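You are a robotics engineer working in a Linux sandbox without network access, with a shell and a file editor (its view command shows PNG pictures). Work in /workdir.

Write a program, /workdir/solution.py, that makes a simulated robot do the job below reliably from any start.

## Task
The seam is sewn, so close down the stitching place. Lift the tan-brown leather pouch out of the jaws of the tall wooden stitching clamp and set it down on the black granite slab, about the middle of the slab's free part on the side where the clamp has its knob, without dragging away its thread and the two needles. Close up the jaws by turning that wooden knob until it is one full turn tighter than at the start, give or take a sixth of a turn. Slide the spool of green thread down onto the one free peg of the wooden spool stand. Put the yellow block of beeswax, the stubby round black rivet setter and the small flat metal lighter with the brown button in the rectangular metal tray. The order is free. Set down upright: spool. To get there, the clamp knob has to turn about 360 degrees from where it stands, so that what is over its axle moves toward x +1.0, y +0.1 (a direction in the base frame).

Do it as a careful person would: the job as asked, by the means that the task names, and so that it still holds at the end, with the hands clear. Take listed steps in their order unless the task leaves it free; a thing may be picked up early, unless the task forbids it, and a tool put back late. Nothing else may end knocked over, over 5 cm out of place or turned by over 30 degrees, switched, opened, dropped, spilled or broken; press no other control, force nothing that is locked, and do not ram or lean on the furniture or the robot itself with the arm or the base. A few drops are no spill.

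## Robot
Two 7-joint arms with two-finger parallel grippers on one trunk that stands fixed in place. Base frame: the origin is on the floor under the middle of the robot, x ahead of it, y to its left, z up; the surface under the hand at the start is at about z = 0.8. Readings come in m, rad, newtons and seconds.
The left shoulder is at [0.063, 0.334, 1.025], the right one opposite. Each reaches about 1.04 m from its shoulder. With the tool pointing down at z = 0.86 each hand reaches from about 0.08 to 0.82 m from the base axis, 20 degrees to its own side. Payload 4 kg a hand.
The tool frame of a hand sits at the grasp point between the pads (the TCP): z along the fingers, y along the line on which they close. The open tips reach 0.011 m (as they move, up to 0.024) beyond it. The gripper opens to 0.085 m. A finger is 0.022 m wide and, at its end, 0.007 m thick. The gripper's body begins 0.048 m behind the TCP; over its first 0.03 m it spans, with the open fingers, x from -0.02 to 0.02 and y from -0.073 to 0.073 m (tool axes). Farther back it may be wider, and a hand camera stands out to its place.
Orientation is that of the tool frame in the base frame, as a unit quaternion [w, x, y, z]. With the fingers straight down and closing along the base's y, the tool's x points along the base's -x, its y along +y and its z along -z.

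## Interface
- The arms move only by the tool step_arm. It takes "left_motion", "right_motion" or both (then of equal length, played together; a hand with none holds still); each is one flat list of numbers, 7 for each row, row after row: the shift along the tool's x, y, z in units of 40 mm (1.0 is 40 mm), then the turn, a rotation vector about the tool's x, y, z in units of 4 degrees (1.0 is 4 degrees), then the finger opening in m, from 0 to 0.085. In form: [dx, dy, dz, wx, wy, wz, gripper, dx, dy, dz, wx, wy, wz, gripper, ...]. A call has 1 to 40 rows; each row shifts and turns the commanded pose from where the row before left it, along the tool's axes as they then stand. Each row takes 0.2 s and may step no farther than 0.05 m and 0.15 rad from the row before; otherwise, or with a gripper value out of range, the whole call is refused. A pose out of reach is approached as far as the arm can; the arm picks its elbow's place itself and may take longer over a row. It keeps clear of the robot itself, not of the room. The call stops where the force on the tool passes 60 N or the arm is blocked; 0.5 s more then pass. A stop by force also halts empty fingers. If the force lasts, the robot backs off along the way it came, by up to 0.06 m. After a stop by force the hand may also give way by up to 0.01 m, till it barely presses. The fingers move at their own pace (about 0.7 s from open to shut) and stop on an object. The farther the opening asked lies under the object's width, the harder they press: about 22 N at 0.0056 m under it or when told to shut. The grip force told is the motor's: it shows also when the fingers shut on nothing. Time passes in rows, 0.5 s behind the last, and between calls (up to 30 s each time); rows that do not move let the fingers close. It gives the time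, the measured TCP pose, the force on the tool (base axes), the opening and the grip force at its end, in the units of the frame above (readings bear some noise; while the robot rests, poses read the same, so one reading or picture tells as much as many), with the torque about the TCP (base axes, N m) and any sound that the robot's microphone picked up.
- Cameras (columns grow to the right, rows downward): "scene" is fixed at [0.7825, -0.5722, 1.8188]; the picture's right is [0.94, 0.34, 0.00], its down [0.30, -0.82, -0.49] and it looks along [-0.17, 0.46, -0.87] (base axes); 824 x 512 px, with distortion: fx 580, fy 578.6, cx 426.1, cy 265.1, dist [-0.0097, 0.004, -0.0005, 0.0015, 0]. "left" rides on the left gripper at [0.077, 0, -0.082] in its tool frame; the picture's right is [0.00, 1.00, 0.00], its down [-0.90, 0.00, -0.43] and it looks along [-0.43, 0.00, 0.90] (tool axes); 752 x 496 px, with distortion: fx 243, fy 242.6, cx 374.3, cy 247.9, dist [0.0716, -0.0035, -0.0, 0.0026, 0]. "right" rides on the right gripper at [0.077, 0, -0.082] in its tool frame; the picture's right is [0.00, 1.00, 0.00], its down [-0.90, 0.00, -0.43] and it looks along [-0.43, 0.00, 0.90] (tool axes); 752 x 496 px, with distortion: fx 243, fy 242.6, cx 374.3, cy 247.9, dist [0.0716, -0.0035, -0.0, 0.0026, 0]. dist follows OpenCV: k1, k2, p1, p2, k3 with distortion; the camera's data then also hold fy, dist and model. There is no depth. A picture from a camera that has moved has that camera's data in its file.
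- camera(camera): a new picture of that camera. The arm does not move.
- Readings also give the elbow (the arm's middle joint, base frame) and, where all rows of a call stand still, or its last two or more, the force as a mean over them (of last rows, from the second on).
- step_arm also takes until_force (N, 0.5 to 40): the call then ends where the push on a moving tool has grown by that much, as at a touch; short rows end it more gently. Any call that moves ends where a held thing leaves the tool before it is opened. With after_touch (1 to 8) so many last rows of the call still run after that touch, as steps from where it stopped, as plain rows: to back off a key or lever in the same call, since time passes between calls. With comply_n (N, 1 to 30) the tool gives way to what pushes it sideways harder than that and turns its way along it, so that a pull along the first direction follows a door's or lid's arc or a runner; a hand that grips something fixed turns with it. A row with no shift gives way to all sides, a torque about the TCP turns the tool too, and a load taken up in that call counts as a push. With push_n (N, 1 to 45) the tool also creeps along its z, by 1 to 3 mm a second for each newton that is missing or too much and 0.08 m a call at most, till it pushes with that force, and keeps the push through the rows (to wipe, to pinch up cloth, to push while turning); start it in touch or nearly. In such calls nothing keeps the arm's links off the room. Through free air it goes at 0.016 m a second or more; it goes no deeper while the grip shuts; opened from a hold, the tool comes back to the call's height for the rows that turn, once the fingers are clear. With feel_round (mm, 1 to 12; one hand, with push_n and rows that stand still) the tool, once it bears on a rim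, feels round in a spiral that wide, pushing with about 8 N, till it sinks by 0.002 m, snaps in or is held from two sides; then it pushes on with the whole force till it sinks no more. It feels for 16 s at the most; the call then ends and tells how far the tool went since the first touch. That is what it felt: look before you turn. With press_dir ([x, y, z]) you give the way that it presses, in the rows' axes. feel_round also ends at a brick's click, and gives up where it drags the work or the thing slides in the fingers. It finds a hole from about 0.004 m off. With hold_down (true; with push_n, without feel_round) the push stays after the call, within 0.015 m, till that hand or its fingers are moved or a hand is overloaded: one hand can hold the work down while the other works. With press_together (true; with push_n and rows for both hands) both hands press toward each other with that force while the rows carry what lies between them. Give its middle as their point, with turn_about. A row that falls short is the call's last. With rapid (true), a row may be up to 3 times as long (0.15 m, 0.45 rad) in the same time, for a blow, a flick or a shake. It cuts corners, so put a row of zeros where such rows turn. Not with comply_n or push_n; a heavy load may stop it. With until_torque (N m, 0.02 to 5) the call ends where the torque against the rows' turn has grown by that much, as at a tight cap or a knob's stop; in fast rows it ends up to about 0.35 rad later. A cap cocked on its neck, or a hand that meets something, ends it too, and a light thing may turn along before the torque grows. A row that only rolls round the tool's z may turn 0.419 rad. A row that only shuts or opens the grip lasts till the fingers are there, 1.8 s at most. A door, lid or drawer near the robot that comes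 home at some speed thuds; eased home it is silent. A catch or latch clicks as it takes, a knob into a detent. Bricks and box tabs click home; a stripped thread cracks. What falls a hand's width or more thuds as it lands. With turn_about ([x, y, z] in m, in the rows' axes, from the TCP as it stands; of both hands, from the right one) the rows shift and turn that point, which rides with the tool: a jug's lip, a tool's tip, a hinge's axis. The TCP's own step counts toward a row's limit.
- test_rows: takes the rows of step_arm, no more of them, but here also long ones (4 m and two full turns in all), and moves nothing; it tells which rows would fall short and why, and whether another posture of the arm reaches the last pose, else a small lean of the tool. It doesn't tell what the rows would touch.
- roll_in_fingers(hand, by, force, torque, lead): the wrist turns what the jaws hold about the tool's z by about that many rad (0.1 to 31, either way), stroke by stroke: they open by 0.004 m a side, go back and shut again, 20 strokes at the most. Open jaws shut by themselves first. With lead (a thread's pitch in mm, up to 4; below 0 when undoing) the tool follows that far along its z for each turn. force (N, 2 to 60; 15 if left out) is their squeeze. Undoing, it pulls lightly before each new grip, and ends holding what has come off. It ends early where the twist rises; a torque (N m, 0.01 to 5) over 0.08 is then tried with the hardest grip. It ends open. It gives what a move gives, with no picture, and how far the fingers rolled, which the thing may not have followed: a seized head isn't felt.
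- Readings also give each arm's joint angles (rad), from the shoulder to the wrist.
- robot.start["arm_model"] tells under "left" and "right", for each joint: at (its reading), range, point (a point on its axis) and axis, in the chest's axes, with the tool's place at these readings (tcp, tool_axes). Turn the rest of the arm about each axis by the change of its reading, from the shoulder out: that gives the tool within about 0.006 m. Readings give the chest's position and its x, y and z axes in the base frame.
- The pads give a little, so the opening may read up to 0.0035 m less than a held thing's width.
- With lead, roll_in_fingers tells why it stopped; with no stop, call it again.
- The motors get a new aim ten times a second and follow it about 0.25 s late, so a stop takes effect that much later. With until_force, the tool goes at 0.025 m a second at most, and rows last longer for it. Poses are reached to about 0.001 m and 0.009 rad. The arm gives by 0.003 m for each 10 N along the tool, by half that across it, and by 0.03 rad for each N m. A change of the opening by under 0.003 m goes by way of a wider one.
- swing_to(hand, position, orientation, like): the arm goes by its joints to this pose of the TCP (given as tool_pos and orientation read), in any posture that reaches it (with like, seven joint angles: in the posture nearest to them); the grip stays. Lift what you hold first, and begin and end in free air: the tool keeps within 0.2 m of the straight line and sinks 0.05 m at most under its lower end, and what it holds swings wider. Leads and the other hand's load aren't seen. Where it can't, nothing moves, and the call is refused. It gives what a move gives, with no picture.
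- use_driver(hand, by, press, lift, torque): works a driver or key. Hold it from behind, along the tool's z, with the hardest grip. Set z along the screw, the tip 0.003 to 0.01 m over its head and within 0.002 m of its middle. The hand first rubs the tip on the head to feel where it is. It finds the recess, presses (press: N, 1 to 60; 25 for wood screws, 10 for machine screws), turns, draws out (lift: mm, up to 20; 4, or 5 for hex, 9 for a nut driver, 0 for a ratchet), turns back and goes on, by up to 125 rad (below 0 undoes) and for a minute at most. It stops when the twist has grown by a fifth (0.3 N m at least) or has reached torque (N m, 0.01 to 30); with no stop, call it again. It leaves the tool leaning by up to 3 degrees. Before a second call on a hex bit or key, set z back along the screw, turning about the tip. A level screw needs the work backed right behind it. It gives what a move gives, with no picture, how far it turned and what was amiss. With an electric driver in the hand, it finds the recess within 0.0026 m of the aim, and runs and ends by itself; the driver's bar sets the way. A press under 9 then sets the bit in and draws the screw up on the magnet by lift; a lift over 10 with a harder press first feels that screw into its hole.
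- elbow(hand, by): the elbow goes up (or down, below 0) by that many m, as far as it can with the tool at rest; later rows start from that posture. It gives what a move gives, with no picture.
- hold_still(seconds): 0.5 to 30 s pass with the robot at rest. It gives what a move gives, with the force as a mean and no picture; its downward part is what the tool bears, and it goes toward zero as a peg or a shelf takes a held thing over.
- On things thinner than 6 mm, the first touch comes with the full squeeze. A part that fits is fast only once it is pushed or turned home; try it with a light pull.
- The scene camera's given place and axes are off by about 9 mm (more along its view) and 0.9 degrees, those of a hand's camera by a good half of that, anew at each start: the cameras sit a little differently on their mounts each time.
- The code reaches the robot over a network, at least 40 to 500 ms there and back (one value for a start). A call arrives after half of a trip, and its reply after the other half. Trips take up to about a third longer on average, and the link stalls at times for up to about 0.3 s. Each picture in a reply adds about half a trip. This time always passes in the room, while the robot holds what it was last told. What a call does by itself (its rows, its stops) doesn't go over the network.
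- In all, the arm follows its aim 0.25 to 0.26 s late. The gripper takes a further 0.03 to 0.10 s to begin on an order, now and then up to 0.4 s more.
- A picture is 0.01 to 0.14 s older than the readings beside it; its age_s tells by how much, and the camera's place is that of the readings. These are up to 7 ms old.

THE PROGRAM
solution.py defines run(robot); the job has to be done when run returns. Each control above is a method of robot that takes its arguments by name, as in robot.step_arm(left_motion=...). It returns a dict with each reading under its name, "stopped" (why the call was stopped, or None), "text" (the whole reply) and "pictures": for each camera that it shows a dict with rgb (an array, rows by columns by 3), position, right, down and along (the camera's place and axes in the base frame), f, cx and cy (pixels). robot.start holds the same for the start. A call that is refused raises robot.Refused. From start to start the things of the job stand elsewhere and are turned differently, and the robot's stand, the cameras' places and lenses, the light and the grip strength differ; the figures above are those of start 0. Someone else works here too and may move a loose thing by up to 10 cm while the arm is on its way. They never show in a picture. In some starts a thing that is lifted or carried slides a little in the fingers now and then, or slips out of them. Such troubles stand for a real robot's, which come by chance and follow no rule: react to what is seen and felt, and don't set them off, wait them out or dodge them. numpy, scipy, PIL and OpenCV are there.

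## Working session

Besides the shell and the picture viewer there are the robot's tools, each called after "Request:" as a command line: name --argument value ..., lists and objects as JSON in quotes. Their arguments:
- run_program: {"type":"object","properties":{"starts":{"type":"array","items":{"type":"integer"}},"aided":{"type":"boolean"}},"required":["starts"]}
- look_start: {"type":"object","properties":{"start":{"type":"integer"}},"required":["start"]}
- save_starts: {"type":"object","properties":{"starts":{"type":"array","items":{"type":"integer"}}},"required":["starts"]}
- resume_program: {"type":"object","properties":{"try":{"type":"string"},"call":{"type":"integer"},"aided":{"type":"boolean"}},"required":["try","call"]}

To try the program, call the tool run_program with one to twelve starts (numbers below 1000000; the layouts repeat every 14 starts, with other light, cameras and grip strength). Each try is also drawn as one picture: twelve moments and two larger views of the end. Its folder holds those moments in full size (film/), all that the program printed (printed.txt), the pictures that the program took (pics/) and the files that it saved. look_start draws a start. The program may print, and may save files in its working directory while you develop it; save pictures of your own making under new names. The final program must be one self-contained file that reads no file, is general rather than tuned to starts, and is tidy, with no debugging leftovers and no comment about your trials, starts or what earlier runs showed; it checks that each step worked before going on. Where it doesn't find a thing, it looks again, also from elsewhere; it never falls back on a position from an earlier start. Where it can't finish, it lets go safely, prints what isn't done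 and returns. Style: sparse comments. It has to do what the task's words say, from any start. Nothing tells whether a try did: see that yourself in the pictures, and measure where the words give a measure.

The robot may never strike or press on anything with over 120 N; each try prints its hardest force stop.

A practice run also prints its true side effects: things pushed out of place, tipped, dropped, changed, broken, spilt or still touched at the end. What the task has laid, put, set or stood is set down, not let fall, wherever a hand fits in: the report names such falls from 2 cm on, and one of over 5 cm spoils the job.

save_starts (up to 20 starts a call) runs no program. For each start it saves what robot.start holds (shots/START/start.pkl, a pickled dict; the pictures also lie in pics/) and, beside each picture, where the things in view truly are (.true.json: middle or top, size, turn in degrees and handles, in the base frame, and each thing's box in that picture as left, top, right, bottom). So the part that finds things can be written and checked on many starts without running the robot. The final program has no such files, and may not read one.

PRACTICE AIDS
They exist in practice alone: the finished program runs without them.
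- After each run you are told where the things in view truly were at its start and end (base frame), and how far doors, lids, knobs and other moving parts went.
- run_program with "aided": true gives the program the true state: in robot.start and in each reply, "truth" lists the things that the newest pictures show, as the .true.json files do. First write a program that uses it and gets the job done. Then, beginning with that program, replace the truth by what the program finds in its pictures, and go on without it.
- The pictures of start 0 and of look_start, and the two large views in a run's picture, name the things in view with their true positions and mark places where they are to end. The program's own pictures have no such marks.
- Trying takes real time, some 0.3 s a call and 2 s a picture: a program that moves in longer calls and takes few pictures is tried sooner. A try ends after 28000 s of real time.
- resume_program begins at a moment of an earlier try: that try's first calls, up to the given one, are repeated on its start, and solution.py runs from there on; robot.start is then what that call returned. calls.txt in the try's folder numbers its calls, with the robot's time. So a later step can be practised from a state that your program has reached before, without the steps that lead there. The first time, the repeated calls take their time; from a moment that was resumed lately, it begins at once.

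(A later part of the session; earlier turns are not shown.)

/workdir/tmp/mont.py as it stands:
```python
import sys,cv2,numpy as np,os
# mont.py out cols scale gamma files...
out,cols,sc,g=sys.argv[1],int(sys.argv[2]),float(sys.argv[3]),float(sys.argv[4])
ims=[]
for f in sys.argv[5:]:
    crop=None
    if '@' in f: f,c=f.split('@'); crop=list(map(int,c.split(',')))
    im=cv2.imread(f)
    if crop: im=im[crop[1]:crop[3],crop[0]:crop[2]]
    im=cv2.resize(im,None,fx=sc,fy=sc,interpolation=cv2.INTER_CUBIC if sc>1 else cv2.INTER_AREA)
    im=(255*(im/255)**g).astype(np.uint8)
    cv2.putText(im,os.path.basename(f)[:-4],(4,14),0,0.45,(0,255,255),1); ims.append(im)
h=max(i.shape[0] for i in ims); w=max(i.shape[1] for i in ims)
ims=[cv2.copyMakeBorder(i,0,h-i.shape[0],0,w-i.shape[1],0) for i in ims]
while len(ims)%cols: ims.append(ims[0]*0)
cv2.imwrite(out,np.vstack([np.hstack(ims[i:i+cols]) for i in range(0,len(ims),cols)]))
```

Request:
run_program --starts '[840000,840001,840002,840003,840004,840006,840008,840009,840010,840011,840012,840013]'

```text
start 840000: the program ran to its end; ended at 517 s after 241 calls; force stops 0; side effects: none; picture: runs/029_start840000/film.png
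truly, at the start (base frame, m): unstitched key pouch middle [0.905, -0.003, 1.06], turned -87.0 degrees; granite slab east end top [0.96, -0.125, 0.83], turned -90.0 degrees; clamp knob middle [0.76, -0.047, 0.88], turned to 0.0 degrees (shut -660.0, open 1800.0); thread spool middle [0.544, 0.35, 0.823], turned 22.0 degrees; sixth spool peg top [0.45, -0.05, 0.814], turned -90.0 degrees; beeswax block middle [0.649, 0.224, 0.809], turned -83.0 degrees; scrap tray top [0.549, -0.376, 0.804], turned -88.0 degrees; rivet setter middle [0.855, -0.213, 0.81], turned -85.0 degrees; scrap tray middle [0.549, -0.376, 0.815], turned -88.0 degrees; mini lighter middle [0.637, -0.244, 0.806], turned 100.0 degrees; thread spool middle [0.45, 0.07, 0.837], turned -30.0 degrees; thread spool middle [0.45, 0.01, 0.837], turned -10.0 degrees; thread spool middle [0.45, 0.13, 0.837], turned -50.0 degrees; thread spool middle [0.45, 0.19, 0.837], turned -70.0 degrees; spool stand middle [0.45, 0.1, 0.831], turned -90.0 degrees; thread spool middle [0.45, 0.25, 0.837], turned -90.0 degrees
truly, at the end (base frame, m): unstitched key pouch middle [0.956, -0.126, 0.837], turned -10.0 degrees; granite slab east end top [0.96, -0.125, 0.83], turned -90.0 degrees; clamp knob middle [0.76, -0.044, 0.88], turned to -358.5 degrees (shut -660.0, open 1800.0); thread spool middle [0.451, -0.052, 0.837], turned 63.0 degrees; sixth spool peg top [0.45, -0.05, 0.814], turned -90.0 degrees; beeswax block middle [0.572, -0.395, 0.813], turned -89.0 degrees; scrap tray top [0.549, -0.376, 0.804], turned -88.0 degrees; rivet setter middle [0.532, -0.364, 0.814], turned 92.0 degrees; scrap tray middle [0.549, -0.376, 0.815], turned -88.0 degrees; mini lighter middle [0.565, -0.341, 0.81], turned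 91.0 degrees; thread spool middle [0.45, 0.25, 0.837], turned -90.0 degrees; lighter button middle [0.548, -0.348, 0.81], slid to -0.0 (shut 0.0, open 0.003)
truly, parts that move: clamp knob turns from -660 (shut) to 1800 (open) degrees: 0 at the start, -358.5 to 0 on the way, -358.5 at the end; lighter button slides from 0 (shut) to 3 (open) mm: -0 at the start, -0 to -0 on the way, -0 at the end; moving jaw slides from -6 (shut) to 15 (open) mm: 0 at the start, -3 to 0 on the way, -3 at the end

start 840001: the program ran to its end; ended at 530 s after 252 calls; force stops 0; side effects: none; picture: runs/029_start840001/film.png
truly, at the start (base frame, m): unstitched key pouch middle [0.855, 0.147, 1.06], turned -87.0 degrees; granite slab east end top [0.91, 0.025, 0.83], turned -90.0 degrees; clamp knob middle [0.71, 0.103, 0.88], turned to 0.0 degrees (shut -660.0, open 1800.0); thread spool middle [0.523, 0.276, 0.823], turned 69.0 degrees; sixth spool peg top [0.4, 0.1, 0.814], turned -90.0 degrees; beeswax block middle [0.646, 0.358, 0.809], turned 131.0 degrees; scrap tray top [0.42, -0.277, 0.804], turned 166.0 degrees; rivet setter middle [0.805, -0.063, 0.81], turned -85.0 degrees; scrap tray middle [0.42, -0.277, 0.815], turned 166.0 degrees; mini lighter middle [0.356, -0.097, 0.806], turned 60.0 degrees; thread spool middle [0.4, 0.16, 0.837], turned -10.0 degrees; thread spool middle [0.4, 0.22, 0.837], turned -30.0 degrees; thread spool middle [0.4, 0.28, 0.837], turned -50.0 degrees; lighter button middle [0.338, -0.094, 0.806], slid to -0.0 (shut 0.0, open 0.003); spool stand middle [0.4, 0.25, 0.831], turned -90.0 degrees; thread spool middle [0.4, 0.34, 0.837], turned -70.0 degrees
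truly, at the end (base frame, m): unstitched key pouch middle [0.906, 0.026, 0.837], turned -20.0 degrees; granite slab east end top [0.91, 0.025, 0.83], turned -90.0 degrees; clamp knob middle [0.71, 0.106, 0.88], turned to -358.8 degrees (shut -660.0, open 1800.0); thread spool middle [0.399, 0.1, 0.837], turned 109.0 degrees; sixth spool peg top [0.4, 0.1, 0.814], turned -90.0 degrees; beeswax block middle [0.448, -0.273, 0.813], turned 76.0 degrees; scrap tray top [0.42, -0.277, 0.804], turned 166.0 degrees; rivet setter middle [0.407, -0.287, 0.814], turned 166.0 degrees; scrap tray middle [0.42, -0.277, 0.815], turned 166.0 degrees; mini lighter middle [0.389, -0.252, 0.81], turned -14.0 degrees; thread spool middle [0.4, 0.4, 0.837], turned -90.0 degrees; thread spool middle [0.4, 0.34, 0.837], turned -70.0 degrees; thread spool middle [0.4, 0.28, 0.837], turned -50.0 degrees; thread spool middle [0.4, 0.22, 0.837], turned -30.0 degrees; glue brush middle [0.58, 0.55, 0.805], turned -86.0 degrees; spool stand middle [0.4, 0.25, 0.831], turned -90.0 degrees
truly, parts that move: clamp knob turns from -660 (shut) to 1800 (open) degrees: 0 at the start, -358.8 to 0 on the way, -358.8 at the end; lighter button slides from 0 (shut) to 3 (open) mm: -0 at the start, -0 to -0 on the way, -0 at the end; moving jaw slides from -6 (shut) to 15 (open) mm: 0 at the start, -3 to 0 on the way, -3 at the end; orange pouch flap turns from 0 (shut) to 165 (open) degrees: -0 at the start, -0 to -0 on the way, -0 at the end

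start 840002: the program ran to its end; ended at 578 s after 225 calls; force stops 0; side effects: none; picture: runs/029_start840002/film.png
truly, at the start (base frame, m): unstitched key pouch middle [0.755, 0.047, 1.06], turned -87.0 degrees; granite slab east end top [0.81, -0.075, 0.83], turned -90.0 degrees; clamp knob middle [0.61, 0.003, 0.88], turned to 0.0 degrees (shut -660.0, open 1800.0); thread spool middle [0.384, 0.11, 0.823], turned -72.0 degrees; sixth spool peg top [0.3, 0.0, 0.814], turned -90.0 degrees; beeswax block middle [0.445, 0.229, 0.809], turned 173.0 degrees; scrap tray top [0.249, -0.294, 0.804], turned 63.0 degrees; rivet setter middle [0.705, -0.163, 0.81], turned -85.0 degrees; scrap tray middle [0.249, -0.294, 0.815], turned 63.0 degrees; mini lighter middle [0.323, -0.064, 0.806], turned 97.0 degrees; thread spool middle [0.3, 0.06, 0.837], turned -10.0 degrees; thread spool middle [0.3, 0.12, 0.837], turned -30.0 degrees; thread spool middle [0.3, 0.18, 0.837], turned -50.0 degrees; thread spool middle [0.3, 0.24, 0.837], turned -70.0 degrees; spool stand middle [0.3, 0.15, 0.831], turned -90.0 degrees; moving jaw middle [0.659, 0.023, 0.935], slid to 0.0 (shut -0.006, open 0.015)
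truly, at the end (base frame, m): unstitched key pouch middle [0.806, -0.073, 0.837], turned -12.0 degrees; granite slab east end top [0.81, -0.075, 0.83], turned -90.0 degrees; clamp knob middle [0.61, 0.006, 0.88], turned to -360.4 degrees (shut -660.0, open 1800.0); thread spool middle [0.3, 0.002, 0.837], turned -2.0 degrees; sixth spool peg top [0.3, 0.0, 0.814], turned -90.0 degrees; beeswax block middle [0.247, -0.323, 0.813], turned 153.0 degrees; scrap tray top [0.249, -0.294, 0.804], turned 63.0 degrees; rivet setter middle [0.258, -0.278, 0.814], turned 63.0 degrees; scrap tray middle [0.249, -0.294, 0.815], turned 63.0 degrees; mini lighter middle [0.272, -0.256, 0.81], turned -118.0 degrees; sanding block middle [0.505, -0.47, 0.815], turned -85.0 degrees; glue brush middle [0.48, 0.45, 0.805], turned -86.0 degrees; thread spool middle [0.3, 0.3, 0.837], turned -90.0 degrees; wool dauber middle [0.537, -0.343, 0.807], turned 112.0 degrees; thread spool middle [0.3, 0.24, 0.837], turned -70.0 degrees; bone folder middle [0.51, 0.61, 0.803], turned -82.0 degrees
truly, parts that move: clamp knob turns from -660 (shut) to 1800 (open) degrees: 0 at the start, -360.4 to 0 on the way, -360.4 at the end; moving jaw slides from -6 (shut) to 15 (open) mm: 0 at the start, -3 to 0 on the way, -3 at the end; lighter button slides from 0 (shut) to 3 (open) mm: -0 at the start, -0 to -0 on the way, -0 at the end

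start 840003: the program ran to its end; ended at 597 s after 256 calls; force stops 0; side effects: none; picture: runs/029_start840003/film.png
truly, at the start (base frame, m): unstitched key pouch middle [0.805, -0.003, 1.06], turned -87.0 degrees; granite slab east end top [0.86, -0.125, 0.83], turned -90.0 degrees; clamp knob middle [0.66, -0.047, 0.88], turned to 0.0 degrees (shut -660.0, open 1800.0); thread spool middle [0.437, 0.114, 0.823], turned -169.0 degrees; sixth spool peg top [0.35, -0.05, 0.814], turned -90.0 degrees; beeswax block middle [0.419, 0.22, 0.809], turned -94.0 degrees; scrap tray top [0.291, -0.201, 0.804], turned -48.0 degrees; rivet setter middle [0.755, -0.213, 0.81], turned -85.0 degrees; scrap tray middle [0.291, -0.201, 0.815], turned -48.0 degrees; mini lighter middle [0.478, -0.027, 0.806], turned 169.0 degrees; thread spool middle [0.35, 0.13, 0.837], turned -50.0 degrees; thread spool middle [0.35, 0.07, 0.837], turned -30.0 degrees; thread spool middle [0.35, 0.19, 0.837], turned -70.0 degrees; thread spool middle [0.35, 0.01, 0.837], turned -10.0 degrees; thread spool middle [0.35, 0.25, 0.837], turned -90.0 degrees; spool stand middle [0.35, 0.1, 0.831], turned -90.0 degrees
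truly, at the end (base frame, m): unstitched key pouch middle [0.858, -0.126, 0.837], turned -14.0 degrees; granite slab east end top [0.86, -0.125, 0.83], turned -90.0 degrees; clamp knob middle [0.66, -0.044, 0.88], turned to -358.0 degrees (shut -660.0, open 1800.0); thread spool middle [0.353, -0.051, 0.837], turned -69.0 degrees; sixth spool peg top [0.35, -0.05, 0.814], turned -90.0 degrees; beeswax block middle [0.32, -0.199, 0.813], turned 130.0 degrees; scrap tray top [0.289, -0.204, 0.804], turned -49.0 degrees; rivet setter middle [0.293, -0.236, 0.814], turned 40.0 degrees; scrap tray middle [0.289, -0.204, 0.815], turned -49.0 degrees; mini lighter middle [0.268, -0.175, 0.81], turned 130.0 degrees; thread spool middle [0.35, 0.25, 0.837], turned -90.0 degrees; sanding block middle [0.555, -0.52, 0.815], turned -85.0 degrees; glue brush middle [0.53, 0.4, 0.805], turned -86.0 degrees; wool dauber middle [0.587, -0.393, 0.807], turned 112.0 degrees; bone folder middle [0.56, 0.56, 0.803], turned -82.0 degrees; wool dauber middle [0.602, -0.344, 0.807], turned 120.0 degrees
truly, parts that move: clamp knob turns from -660 (shut) to 1800 (open) degrees: 0 at the start, -358 to 0.1 on the way, -358 at the end; moving jaw slides from -6 (shut) to 15 (open) mm: 0 at the start, -3 to 0 on the way, -3 at the end; lighter button slides from 0 (shut) to 3 (open) mm: -0 at the start, -0 to -0 on the way, -0 at the end

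start 840004: the program ran to its end; ended at 654 s after 257 calls; force stops 0; side effects: none; picture: runs/029_start840004/film.png
truly, at the start (base frame, m): unstitched key pouch middle [0.756, 0.347, 1.06], turned -87.0 degrees; granite slab east end top [0.81, 0.225, 0.83], turned -90.0 degrees; clamp knob middle [0.61, 0.303, 0.88], turned to 0.0 degrees (shut -660.0, open 1800.0); thread spool middle [0.32, 0.691, 0.823], turned -21.0 degrees; sixth spool peg top [0.3, 0.3, 0.814], turned -90.0 degrees; beeswax block middle [0.422, 0.645, 0.809], turned -143.0 degrees; scrap tray top [0.237, -0.06, 0.804], turned 5.0 degrees; rivet setter middle [0.705, 0.137, 0.81], turned -85.0 degrees; scrap tray middle [0.237, -0.06, 0.815], turned 5.0 degrees; mini lighter middle [0.383, 0.291, 0.806], turned 104.0 degrees; thread spool middle [0.3, 0.42, 0.837], turned -30.0 degrees; thread spool middle [0.3, 0.48, 0.837], turned -50.0 degrees; thread spool middle [0.3, 0.36, 0.837], turned -10.0 degrees; thread spool middle [0.3, 0.54, 0.837], turned -70.0 degrees; wool dauber middle [0.552, 0.006, 0.807], turned 120.0 degrees; spool stand middle [0.3, 0.45, 0.831], turned -90.0 degrees
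truly, at the end (base frame, m): unstitched key pouch middle [0.808, 0.226, 0.837], turned 3.0 degrees; granite slab east end top [0.81, 0.225, 0.83], turned -90.0 degrees; clamp knob middle [0.61, 0.306, 0.88], turned to -357.9 degrees (shut -660.0, open 1800.0); thread spool middle [0.3, 0.3, 0.837], turned -41.0 degrees; sixth spool peg top [0.3, 0.3, 0.814], turned -90.0 degrees; beeswax block middle [0.259, -0.044, 0.813], turned 95.0 degrees; scrap tray top [0.234, -0.06, 0.804], turned 6.0 degrees; rivet setter middle [0.23, -0.06, 0.814], turned -175.0 degrees; scrap tray middle [0.234, -0.06, 0.815], turned 6.0 degrees; mini lighter middle [0.196, -0.048, 0.81], turned 6.0 degrees; thread spool middle [0.3, 0.48, 0.837], turned -50.0 degrees; thread spool middle [0.3, 0.42, 0.837], turned -30.0 degrees; thread spool middle [0.3, 0.54, 0.837], turned -70.0 degrees; thread spool middle [0.3, 0.36, 0.837], turned -10.0 degrees; thread spool middle [0.3, 0.6, 0.837], turned -90.0 degrees; spool stand middle [0.3, 0.45, 0.831], turned -90.0 degrees
truly, parts that move: clamp knob turns from -660 (shut) to 1800 (open) degrees: 0 at the start, -360.2 to 0.1 on the way, -357.9 at the end; lighter button slides from 0 (shut) to 3 (open) mm: -0 at the start, -0 to -0 on the way, -0 at the end; moving jaw slides from -6 (shut) to 15 (open) mm: 0 at the start, -3 to 0 on the way, -3 at the end

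start 840006: the program ran to its end; ended at 497 s after 235 calls; force stops 0; side effects: none; picture: runs/029_start840006/film.png
truly, at the start (base frame, m): unstitched key pouch middle [0.805, 0.297, 1.06], turned -87.0 degrees; granite slab east end top [0.86, 0.175, 0.83], turned -90.0 degrees; clamp knob middle [0.66, 0.253, 0.88], turned to 0.0 degrees (shut -660.0, open 1800.0); thread spool middle [0.453, 0.671, 0.823], turned -31.0 degrees; sixth spool peg top [0.35, 0.25, 0.814], turned -90.0 degrees; beeswax block middle [0.589, 0.552, 0.809], turned 12.0 degrees; scrap tray top [0.334, -0.061, 0.804], turned -57.0 degrees; rivet setter middle [0.755, 0.087, 0.81], turned -85.0 degrees; scrap tray middle [0.334, -0.061, 0.815], turned -57.0 degrees; mini lighter middle [0.464, -0.142, 0.806], turned -76.0 degrees; thread spool middle [0.35, 0.37, 0.837], turned -30.0 degrees; thread spool middle [0.35, 0.43, 0.837], turned -50.0 degrees; thread spool middle [0.35, 0.31, 0.837], turned -10.0 degrees; thread spool middle [0.35, 0.49, 0.837], turned -70.0 degrees; spool stand middle [0.35, 0.4, 0.831], turned -90.0 degrees; wool dauber middle [0.602, -0.044, 0.807], turned 120.0 degrees
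truly, at the end (base frame, m): unstitched key pouch middle [0.858, 0.178, 0.837], turned -15.0 degrees; granite slab east end top [0.86, 0.175, 0.83], turned -90.0 degrees; clamp knob middle [0.66, 0.256, 0.88], turned to -359.5 degrees (shut -660.0, open 1800.0); thread spool middle [0.35, 0.249, 0.837], turned -30.0 degrees; sixth spool peg top [0.35, 0.25, 0.814], turned -90.0 degrees; beeswax block middle [0.358, -0.076, 0.813], turned 33.0 degrees; scrap tray top [0.332, -0.059, 0.804], turned -57.0 degrees; rivet setter middle [0.327, -0.05, 0.814], turned -57.0 degrees; scrap tray middle [0.332, -0.059, 0.815], turned -57.0 degrees; mini lighter middle [0.326, -0.018, 0.81], turned -58.0 degrees; thread spool middle [0.35, 0.49, 0.837], turned -70.0 degrees; thread spool middle [0.35, 0.43, 0.837], turned -50.0 degrees; thread spool middle [0.35, 0.55, 0.837], turned -90.0 degrees; thread spool middle [0.35, 0.37, 0.837], turned -30.0 degrees; spool stand middle [0.35, 0.4, 0.831], turned -90.0 degrees; thread spool middle [0.35, 0.31, 0.837], turned -10.0 degrees
truly, parts that move: clamp knob turns from -660 (shut) to 1800 (open) degrees: 0 at the start, -359.5 to 0.1 on the way, -359.5 at the end; moving jaw slides from -6 (shut) to 15 (open) mm: 0 at the start, -3 to 0 on the way, -3 at the end; lighter button slides from 0 (shut) to 3 (open) mm: -0 at the start, -0 to -0 on the way, -0 at the end; orange pouch flap turns from 0 (shut) to 165 (open) degrees: -0 at the start, -0 to -0 on the way, -0 at the end

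start 840008: the program ran to its end; ended at 448 s after 212 calls; force stops 0; side effects: none; picture: runs/029_start840008/film.png
truly, at the start (base frame, m): unstitched key pouch middle [0.755, 0.247, 1.06], turned -87.0 degrees; granite slab east end top [0.81, 0.125, 0.83], turned -90.0 degrees; clamp knob middle [0.61, 0.203, 0.88], turned to 0.0 degrees (shut -660.0, open 1800.0); thread spool middle [0.219, 0.442, 0.823], turned 132.0 degrees; sixth spool peg top [0.3, 0.2, 0.814], turned -90.0 degrees; beeswax block middle [0.57, 0.518, 0.809], turned 65.0 degrees; scrap tray top [0.341, -0.082, 0.804], turned -52.0 degrees; rivet setter middle [0.705, 0.037, 0.81], turned -85.0 degrees; scrap tray middle [0.341, -0.082, 0.815], turned -52.0 degrees; mini lighter middle [0.62, -0.04, 0.806], turned 36.0 degrees; thread spool middle [0.3, 0.26, 0.837], turned -10.0 degrees; thread spool middle [0.3, 0.32, 0.837], turned -30.0 degrees; thread spool middle [0.3, 0.38, 0.837], turned -50.0 degrees; spool stand middle [0.3, 0.35, 0.831], turned -90.0 degrees; wool dauber middle [0.552, -0.094, 0.807], turned 120.0 degrees
truly, at the end (base frame, m): unstitched key pouch middle [0.804, 0.118, 0.837], turned -10.0 degrees; granite slab east end top [0.81, 0.125, 0.83], turned -90.0 degrees; clamp knob middle [0.61, 0.206, 0.88], turned to -358.6 degrees (shut -660.0, open 1800.0); thread spool middle [0.3, 0.2, 0.837], turned 122.0 degrees; sixth spool peg top [0.3, 0.2, 0.814], turned -90.0 degrees; beeswax block middle [0.369, -0.096, 0.813], turned -142.0 degrees; scrap tray top [0.341, -0.082, 0.804], turned -52.0 degrees; rivet setter middle [0.34, -0.083, 0.814], turned 128.0 degrees; scrap tray middle [0.341, -0.082, 0.815], turned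 -52.0 degrees; mini lighter middle [0.332, -0.045, 0.81], turned -52.0 degrees; thread spool middle [0.3, 0.5, 0.837], turned -90.0 degrees; thread spool middle [0.3, 0.44, 0.837], turned -70.0 degrees; thread spool middle [0.3, 0.38, 0.837], turned -50.0 degrees; thread spool middle [0.3, 0.32, 0.837], turned -30.0 degrees; spool stand middle [0.3, 0.35, 0.831], turned -90.0 degrees; thread spool middle [0.3, 0.26, 0.837], turned -10.0 degrees
truly, parts that move: clamp knob turns from -660 (shut) to 1800 (open) degrees: 0 at the start, -358.6 to 0.1 on the way, -358.6 at the end; moving jaw slides from -6 (shut) to 15 (open) mm: 0 at the start, -3 to 0 on the way, -3 at the end; lighter button slides from 0 (shut) to 3 (open) mm: -0 at the start, -0 to -0 on the way, -0 at the end; orange pouch flap turns from 0 (shut) to 165 (open) degrees: -0 at the start, -0 to -0 on the way, -0 at the end

start 840009: the program ran to its end; ended at 556 s after 255 calls; force stops 0; side effects: none; picture: runs/029_start840009/film.png
truly, at the start (base frame, m): unstitched key pouch middle [0.805, 0.197, 1.06], turned -87.0 degrees; granite slab east end top [0.86, 0.075, 0.83], turned -90.0 degrees; clamp knob middle [0.66, 0.153, 0.88], turned to 0.0 degrees (shut -660.0, open 1800.0); thread spool middle [0.381, 0.584, 0.823], turned -46.0 degrees; sixth spool peg top [0.35, 0.15, 0.814], turned -90.0 degrees; beeswax block middle [0.446, 0.208, 0.809], turned 136.0 degrees; scrap tray top [0.477, 0.0, 0.804], turned 141.0 degrees; rivet setter middle [0.755, -0.013, 0.81], turned -85.0 degrees; scrap tray middle [0.477, 0.0, 0.815], turned 141.0 degrees; mini lighter middle [0.276, -0.07, 0.806], turned -174.0 degrees; thread spool middle [0.35, 0.21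, 0.837], turned -10.0 degrees; lighter button middle [0.284, -0.086, 0.806], slid to -0.0 (shut 0.0, open 0.003); thread spool middle [0.35, 0.27, 0.837], turned -30.0 degrees; thread spool middle [0.35, 0.33, 0.837], turned -50.0 degrees; wool dauber middle [0.587, -0.193, 0.807], turned 112.0 degrees; spool stand middle [0.35, 0.3, 0.831], turned -90.0 degrees
truly, at the end (base frame, m): unstitched key pouch middle [0.854, 0.077, 0.837], turned -7.0 degrees; granite slab east end top [0.86, 0.075, 0.83], turned -90.0 degrees; clamp knob middle [0.66, 0.156, 0.88], turned to -359.1 degrees (shut -660.0, open 1800.0); thread spool middle [0.35, 0.149, 0.837], turned -61.0 degrees; sixth spool peg top [0.35, 0.15, 0.814], turned -90.0 degrees; beeswax block middle [0.506, -0.012, 0.813], turned -129.0 degrees; scrap tray top [0.477, 0.0, 0.804], turned 141.0 degrees; rivet setter middle [0.458, -0.005, 0.814], turned 141.0 degrees; scrap tray middle [0.477, 0.0, 0.815], turned 141.0 degrees; mini lighter middle [0.459, 0.035, 0.811], turned -40.0 degrees; thread spool middle [0.35, 0.45, 0.837], turned -90.0 degrees; thread spool middle [0.35, 0.39, 0.837], turned -70.0 degrees; thread spool middle [0.35, 0.33, 0.837], turned -50.0 degrees; thread spool middle [0.35, 0.27, 0.837], turned -30.0 degrees; spool stand middle [0.35, 0.3, 0.831], turned -90.0 degrees; glue brush middle [0.53, 0.6, 0.805], turned -86.0 degrees
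truly, parts that move: clamp knob turns from -660 (shut) to 1800 (open) degrees: 0 at the start, -359.1 to 0.1 on the way, -359.1 at the end; lighter button slides from 0 (shut) to 3 (open) mm: -0 at the start, -0 to -0 on the way, -0 at the end; moving jaw slides from -6 (shut) to 15 (open) mm: 0 at the start, -3 to 0 on the way, -3 at the end
While trying to put the lighter in the tray: the left arm stopped: stopped in row 4 (left hand): the held thing left the tool; the commanded pose is now the measured one

start 840010: the program ran to its end; ended at 598 s after 251 calls; force stops 0; side effects: none; picture: runs/029_start840010/film.png
truly, at the start (base frame, m): unstitched key pouch middle [0.805, 0.247, 1.06], turned -87.0 degrees; granite slab east end top [0.86, 0.125, 0.83], turned -90.0 degrees; clamp knob middle [0.66, 0.203, 0.88], turned to 0.0 degrees (shut -660.0, open 1800.0); thread spool middle [0.464, 0.64, 0.823], turned 61.0 degrees; sixth spool peg top [0.35, 0.2, 0.814], turned -90.0 degrees; beeswax block middle [0.55, 0.402, 0.809], turned 174.0 degrees; scrap tray top [0.393, -0.143, 0.804], turned 75.0 degrees; rivet setter middle [0.755, 0.037, 0.81], turned -85.0 degrees; scrap tray middle [0.393, -0.143, 0.815], turned 75.0 degrees; mini lighter middle [0.367, 0.051, 0.806], turned -155.0 degrees; thread spool middle [0.35, 0.26, 0.837], turned -10.0 degrees; thread spool middle [0.35, 0.32, 0.837], turned -30.0 degrees; thread spool middle [0.35, 0.38, 0.837], turned -50.0 degrees; spool stand middle [0.35, 0.35, 0.831], turned -90.0 degrees; wool dauber middle [0.587, -0.143, 0.807], turned 112.0 degrees; thread spool middle [0.35, 0.44, 0.837], turned -70.0 degrees
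truly, at the end (base frame, m): unstitched key pouch middle [0.858, 0.13, 0.837], turned -18.0 degrees; granite slab east end top [0.86, 0.125, 0.83], turned -90.0 degrees; clamp knob middle [0.66, 0.206, 0.88], turned to -359.0 degrees (shut -660.0, open 1800.0); thread spool middle [0.353, 0.2, 0.837], turned 62.0 degrees; sixth spool peg top [0.351, 0.2, 0.814], turned -90.0 degrees; beeswax block middle [0.397, -0.173, 0.813], turned 166.0 degrees; scrap tray top [0.393, -0.143, 0.804], turned 75.0 degrees; rivet setter middle [0.382, -0.132, 0.814], turned 76.0 degrees; scrap tray middle [0.393, -0.143, 0.815], turned 75.0 degrees; mini lighter middle [0.417, -0.114, 0.81], turned -105.0 degrees; thread spool middle [0.35, 0.5, 0.837], turned -90.0 degrees; thread spool middle [0.35, 0.44, 0.837], turned -70.0 degrees; thread spool middle [0.35, 0.38, 0.837], turned -50.0 degrees; thread spool middle [0.35, 0.32, 0.837], turned -30.0 degrees; spool stand middle [0.35, 0.35, 0.831], turned -90.0 degrees; thread spool middle [0.351, 0.26, 0.837], turned -10.0 degrees
truly, parts that move: clamp knob turns from -660 (shut) to 1800 (open) degrees: 0 at the start, -359 to 0 on the way, -359 at the end; moving jaw slides from -6 (shut) to 15 (open) mm: 0 at the start, -3 to 0 on the way, -3 at the end; lighter button slides from 0 (shut) to 3 (open) mm: -0 at the start, -0 to -0 on the way, -0 at the end; orange pouch flap turns from 0 (shut) to 165 (open) degrees: -0 at the start, -0 to -0 on the way, -0 at the end

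start 840011: the program ran to its end; ended at 472 s after 221 calls; force stops 0; side effects: none; picture: runs/029_start840011/film.png
truly, at the start (base frame, m): unstitched key pouch middle [0.756, 0.347, 1.06], turned -87.0 degrees; granite slab east end top [0.81, 0.225, 0.83], turned -90.0 degrees; clamp knob middle [0.61, 0.303, 0.88], turned to 0.0 degrees (shut -660.0, open 1800.0); thread spool middle [0.388, 0.446, 0.823], turned -119.0 degrees; sixth spool peg top [0.3, 0.3, 0.814], turned -90.0 degrees; beeswax block middle [0.709, 0.663, 0.809], turned -11.0 degrees; scrap tray top [0.254, 0.158, 0.804], turned -132.0 degrees; rivet setter middle [0.705, 0.137, 0.81], turned -85.0 degrees; scrap tray middle [0.254, 0.158, 0.815], turned -132.0 degrees; mini lighter middle [0.529, 0.131, 0.806], turned 72.0 degrees; wool dauber middle [0.552, 0.006, 0.807], turned 120.0 degrees; wool dauber middle [0.537, -0.043, 0.807], turned 112.0 degrees; lighter button middle [0.511, 0.13, 0.806], slid to -0.0 (shut 0.0, open 0.003); thread spool middle [0.3, 0.42, 0.837], turned -30.0 degrees; thread spool middle [0.3, 0.48, 0.837], turned -50.0 degrees; thread spool middle [0.3, 0.36, 0.837], turned -10.0 degrees
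truly, at the end (base frame, m): unstitched key pouch middle [0.802, 0.223, 0.837], turned -9.0 degrees; granite slab east end top [0.81, 0.225, 0.83], turned -90.0 degrees; clamp knob middle [0.61, 0.306, 0.88], turned to -361.8 degrees (shut -660.0, open 1800.0); thread spool middle [0.301, 0.3, 0.837], turned -88.0 degrees; sixth spool peg top [0.3, 0.3, 0.814], turned -90.0 degrees; beeswax block middle [0.271, 0.187, 0.813], turned 49.0 degrees; scrap tray top [0.254, 0.157, 0.804], turned -132.0 degrees; rivet setter middle [0.246, 0.148, 0.814], turned 48.0 degrees; scrap tray middle [0.254, 0.157, 0.815], turned -132.0 degrees; mini lighter middle [0.216, 0.14, 0.81], turned 49.0 degrees; thread spool middle [0.3, 0.48, 0.837], turned -50.0 degrees; thread spool middle [0.3, 0.42, 0.837], turned -30.0 degrees; thread spool middle [0.3, 0.54, 0.837], turned -70.0 degrees; thread spool middle [0.3, 0.36, 0.837], turned -10.0 degrees; thread spool middle [0.3, 0.6, 0.837], turned -90.0 degrees; spool stand middle [0.3, 0.45, 0.831], turned -90.0 degrees
truly, parts that move: clamp knob turns from -660 (shut) to 1800 (open) degrees: 0 at the start, -361.9 to 0.2 on the way, -361.8 at the end; lighter button slides from 0 (shut) to 3 (open) mm: -0 at the start, -0 to -0 on the way, -0 at the end; moving jaw slides from -6 (shut) to 15 (open) mm: 0 at the start, -3 to 0 on the way, -3 at the end; orange pouch flap turns from 0 (shut) to 165 (open) degrees: -0 at the start, -0 to -0 on the way, -0 at the end

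start 840012: the program ran to its end; ended at 487 s after 228 calls; force stops 0; side effects: none; picture: runs/029_start840012/film.png
truly, at the start (base frame, m): unstitched key pouch middle [0.755, 0.047, 1.06], turned -87.0 degrees; granite slab east end top [0.81, -0.075, 0.83], turned -90.0 degrees; clamp knob middle [0.61, 0.003, 0.88], turned to 0.0 degrees (shut -660.0, open 1800.0); thread spool middle [0.423, 0.084, 0.823], turned -83.0 degrees; sixth spool peg top [0.3, 0.0, 0.814], turned -90.0 degrees; beeswax block middle [0.384, 0.141, 0.809], turned -166.0 degrees; scrap tray top [0.293, -0.295, 0.804], turned -83.0 degrees; rivet setter middle [0.705, -0.163, 0.81], turned -85.0 degrees; scrap tray middle [0.293, -0.295, 0.815], turned -83.0 degrees; mini lighter middle [0.52, -0.103, 0.806], turned 150.0 degrees; thread spool middle [0.3, 0.12, 0.837], turned -30.0 degrees; thread spool middle [0.3, 0.06, 0.837], turned -10.0 degrees; thread spool middle [0.3, 0.18, 0.837], turned -50.0 degrees; thread spool middle [0.3, 0.24, 0.837], turned -70.0 degrees; spool stand middle [0.3, 0.15, 0.831], turned -90.0 degrees; moving jaw middle [0.659, 0.023, 0.935], slid to 0.0 (shut -0.006, open 0.015)
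truly, at the end (base frame, m): unstitched key pouch middle [0.804, -0.075, 0.837], turned -13.0 degrees; granite slab east end top [0.81, -0.075, 0.83], turned -90.0 degrees; clamp knob middle [0.61, 0.006, 0.88], turned to -361.4 degrees (shut -660.0, open 1800.0); thread spool middle [0.301, 0.0, 0.837], turned -34.0 degrees; sixth spool peg top [0.3, 0.0, 0.814], turned -90.0 degrees; beeswax block middle [0.307, -0.321, 0.813], turned -173.0 degrees; scrap tray top [0.293, -0.295, 0.804], turned -83.0 degrees; rivet setter middle [0.292, -0.287, 0.814], turned -84.0 degrees; scrap tray middle [0.293, -0.295, 0.815], turned -83.0 degrees; mini lighter middle [0.306, -0.257, 0.81], turned -83.0 degrees; sanding block middle [0.505, -0.47, 0.815], turned -85.0 degrees; thread spool middle [0.3, 0.3, 0.837], turned -90.0 degrees; glue brush middle [0.48, 0.45, 0.805], turned -86.0 degrees; wool dauber middle [0.537, -0.343, 0.807], turned 112.0 degrees; edge slicker middle [0.538, -0.62, 0.812], turned -8.0 degrees; thread spool middle [0.3, 0.24, 0.837], turned -70.0 degrees
truly, parts that move: clamp knob turns from -660 (shut) to 1800 (open) degrees: 0 at the start, -361.6 to 0.2 on the way, -361.4 at the end; moving jaw slides from -6 (shut) to 15 (open) mm: 0 at the start, -3 to 0 on the way, -3 at the end; lighter button slides from 0 (shut) to 3 (open) mm: -0 at the start, -0 to -0 on the way, -0 at the end

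start 840013: the program ran to its end; ended at 525 s after 244 calls; force stops 0; side effects: none; picture: runs/029_start840013/film.png
truly, at the start (base frame, m): unstitched key pouch middle [0.805, 0.197, 1.06], turned -87.0 degrees; granite slab east end top [0.86, 0.075, 0.83], turned -90.0 degrees; clamp knob middle [0.66, 0.153, 0.88], turned to 0.0 degrees (shut -660.0, open 1800.0); thread spool middle [0.386, 0.563, 0.823], turned 177.0 degrees; sixth spool peg top [0.35, 0.15, 0.814], turned -90.0 degrees; beeswax block middle [0.536, 0.329, 0.809], turned -144.0 degrees; scrap tray top [0.36, -0.145, 0.804], turned 118.0 degrees; rivet setter middle [0.755, -0.013, 0.81], turned -85.0 degrees; scrap tray middle [0.36, -0.145, 0.815], turned 118.0 degrees; mini lighter middle [0.486, -0.059, 0.806], turned 12.0 degrees; lighter button middle [0.476, -0.044, 0.806], slid to -0.0 (shut 0.0, open 0.003); thread spool middle [0.35, 0.21, 0.837], turned -10.0 degrees; wool dauber middle [0.587, -0.193, 0.807], turned 112.0 degrees; wool dauber middle [0.602, -0.144, 0.807], turned 120.0 degrees; thread spool middle [0.35, 0.27, 0.837], turned -30.0 degrees; thread spool middle [0.35, 0.33, 0.837], turned -50.0 degrees
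truly, at the end (base frame, m): unstitched key pouch middle [0.854, 0.076, 0.837], turned -11.0 degrees; granite slab east end top [0.86, 0.075, 0.83], turned -90.0 degrees; clamp knob middle [0.66, 0.156, 0.88], turned to -359.3 degrees (shut -660.0, open 1800.0); thread spool middle [0.351, 0.15, 0.837], turned -173.0 degrees; sixth spool peg top [0.35, 0.15, 0.814], turned -90.0 degrees; beeswax block middle [0.383, -0.165, 0.813], turned -153.0 degrees; scrap tray top [0.36, -0.145, 0.804], turned 118.0 degrees; rivet setter middle [0.341, -0.143, 0.814], turned 117.0 degrees; scrap tray middle [0.36, -0.145, 0.815], turned 118.0 degrees; mini lighter middle [0.358, -0.106, 0.81], turned 117.0 degrees; thread spool middle [0.35, 0.45, 0.837], turned -90.0 degrees; thread spool middle [0.35, 0.39, 0.837], turned -70.0 degrees; thread spool middle [0.35, 0.33, 0.837], turned -50.0 degrees; thread spool middle [0.35, 0.27, 0.837], turned -30.0 degrees; spool stand middle [0.35, 0.3, 0.831], turned -90.0 degrees; glue brush middle [0.53, 0.6, 0.805], turned -86.0 degrees
truly, parts that move: clamp knob turns from -660 (shut) to 1800 (open) degrees: 0 at the start, -359.3 to 0 on the way, -359.3 at the end; lighter button slides from 0 (shut) to 3 (open) mm: -0 at the start, -0 to -0 on the way, -0 at the end; moving jaw slides from -6 (shut) to 15 (open) mm: 0 at the start, -3 to 0 on the way, -3 at the end
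```

```bash
cd /workdir; a=(); for r in runs/029*; do fs=($(ls $r/pics/*.png | grep -v -e /000_ -e scene)); a+=("${fs[-1]}@220,20,530,330"); done; python tmp/mont.py tmp/a.png 6 0.8 0.8 "${a[@]}"; cat runs/029*/printed.txt; cmp solution.py runs/029_start840000/solution.py && echo same
```

```text
While trying to put the lighter in the tray: the left arm stopped: stopped in row 4 (left hand): the held thing left the tool; the commanded pose is now the measured one
same
```

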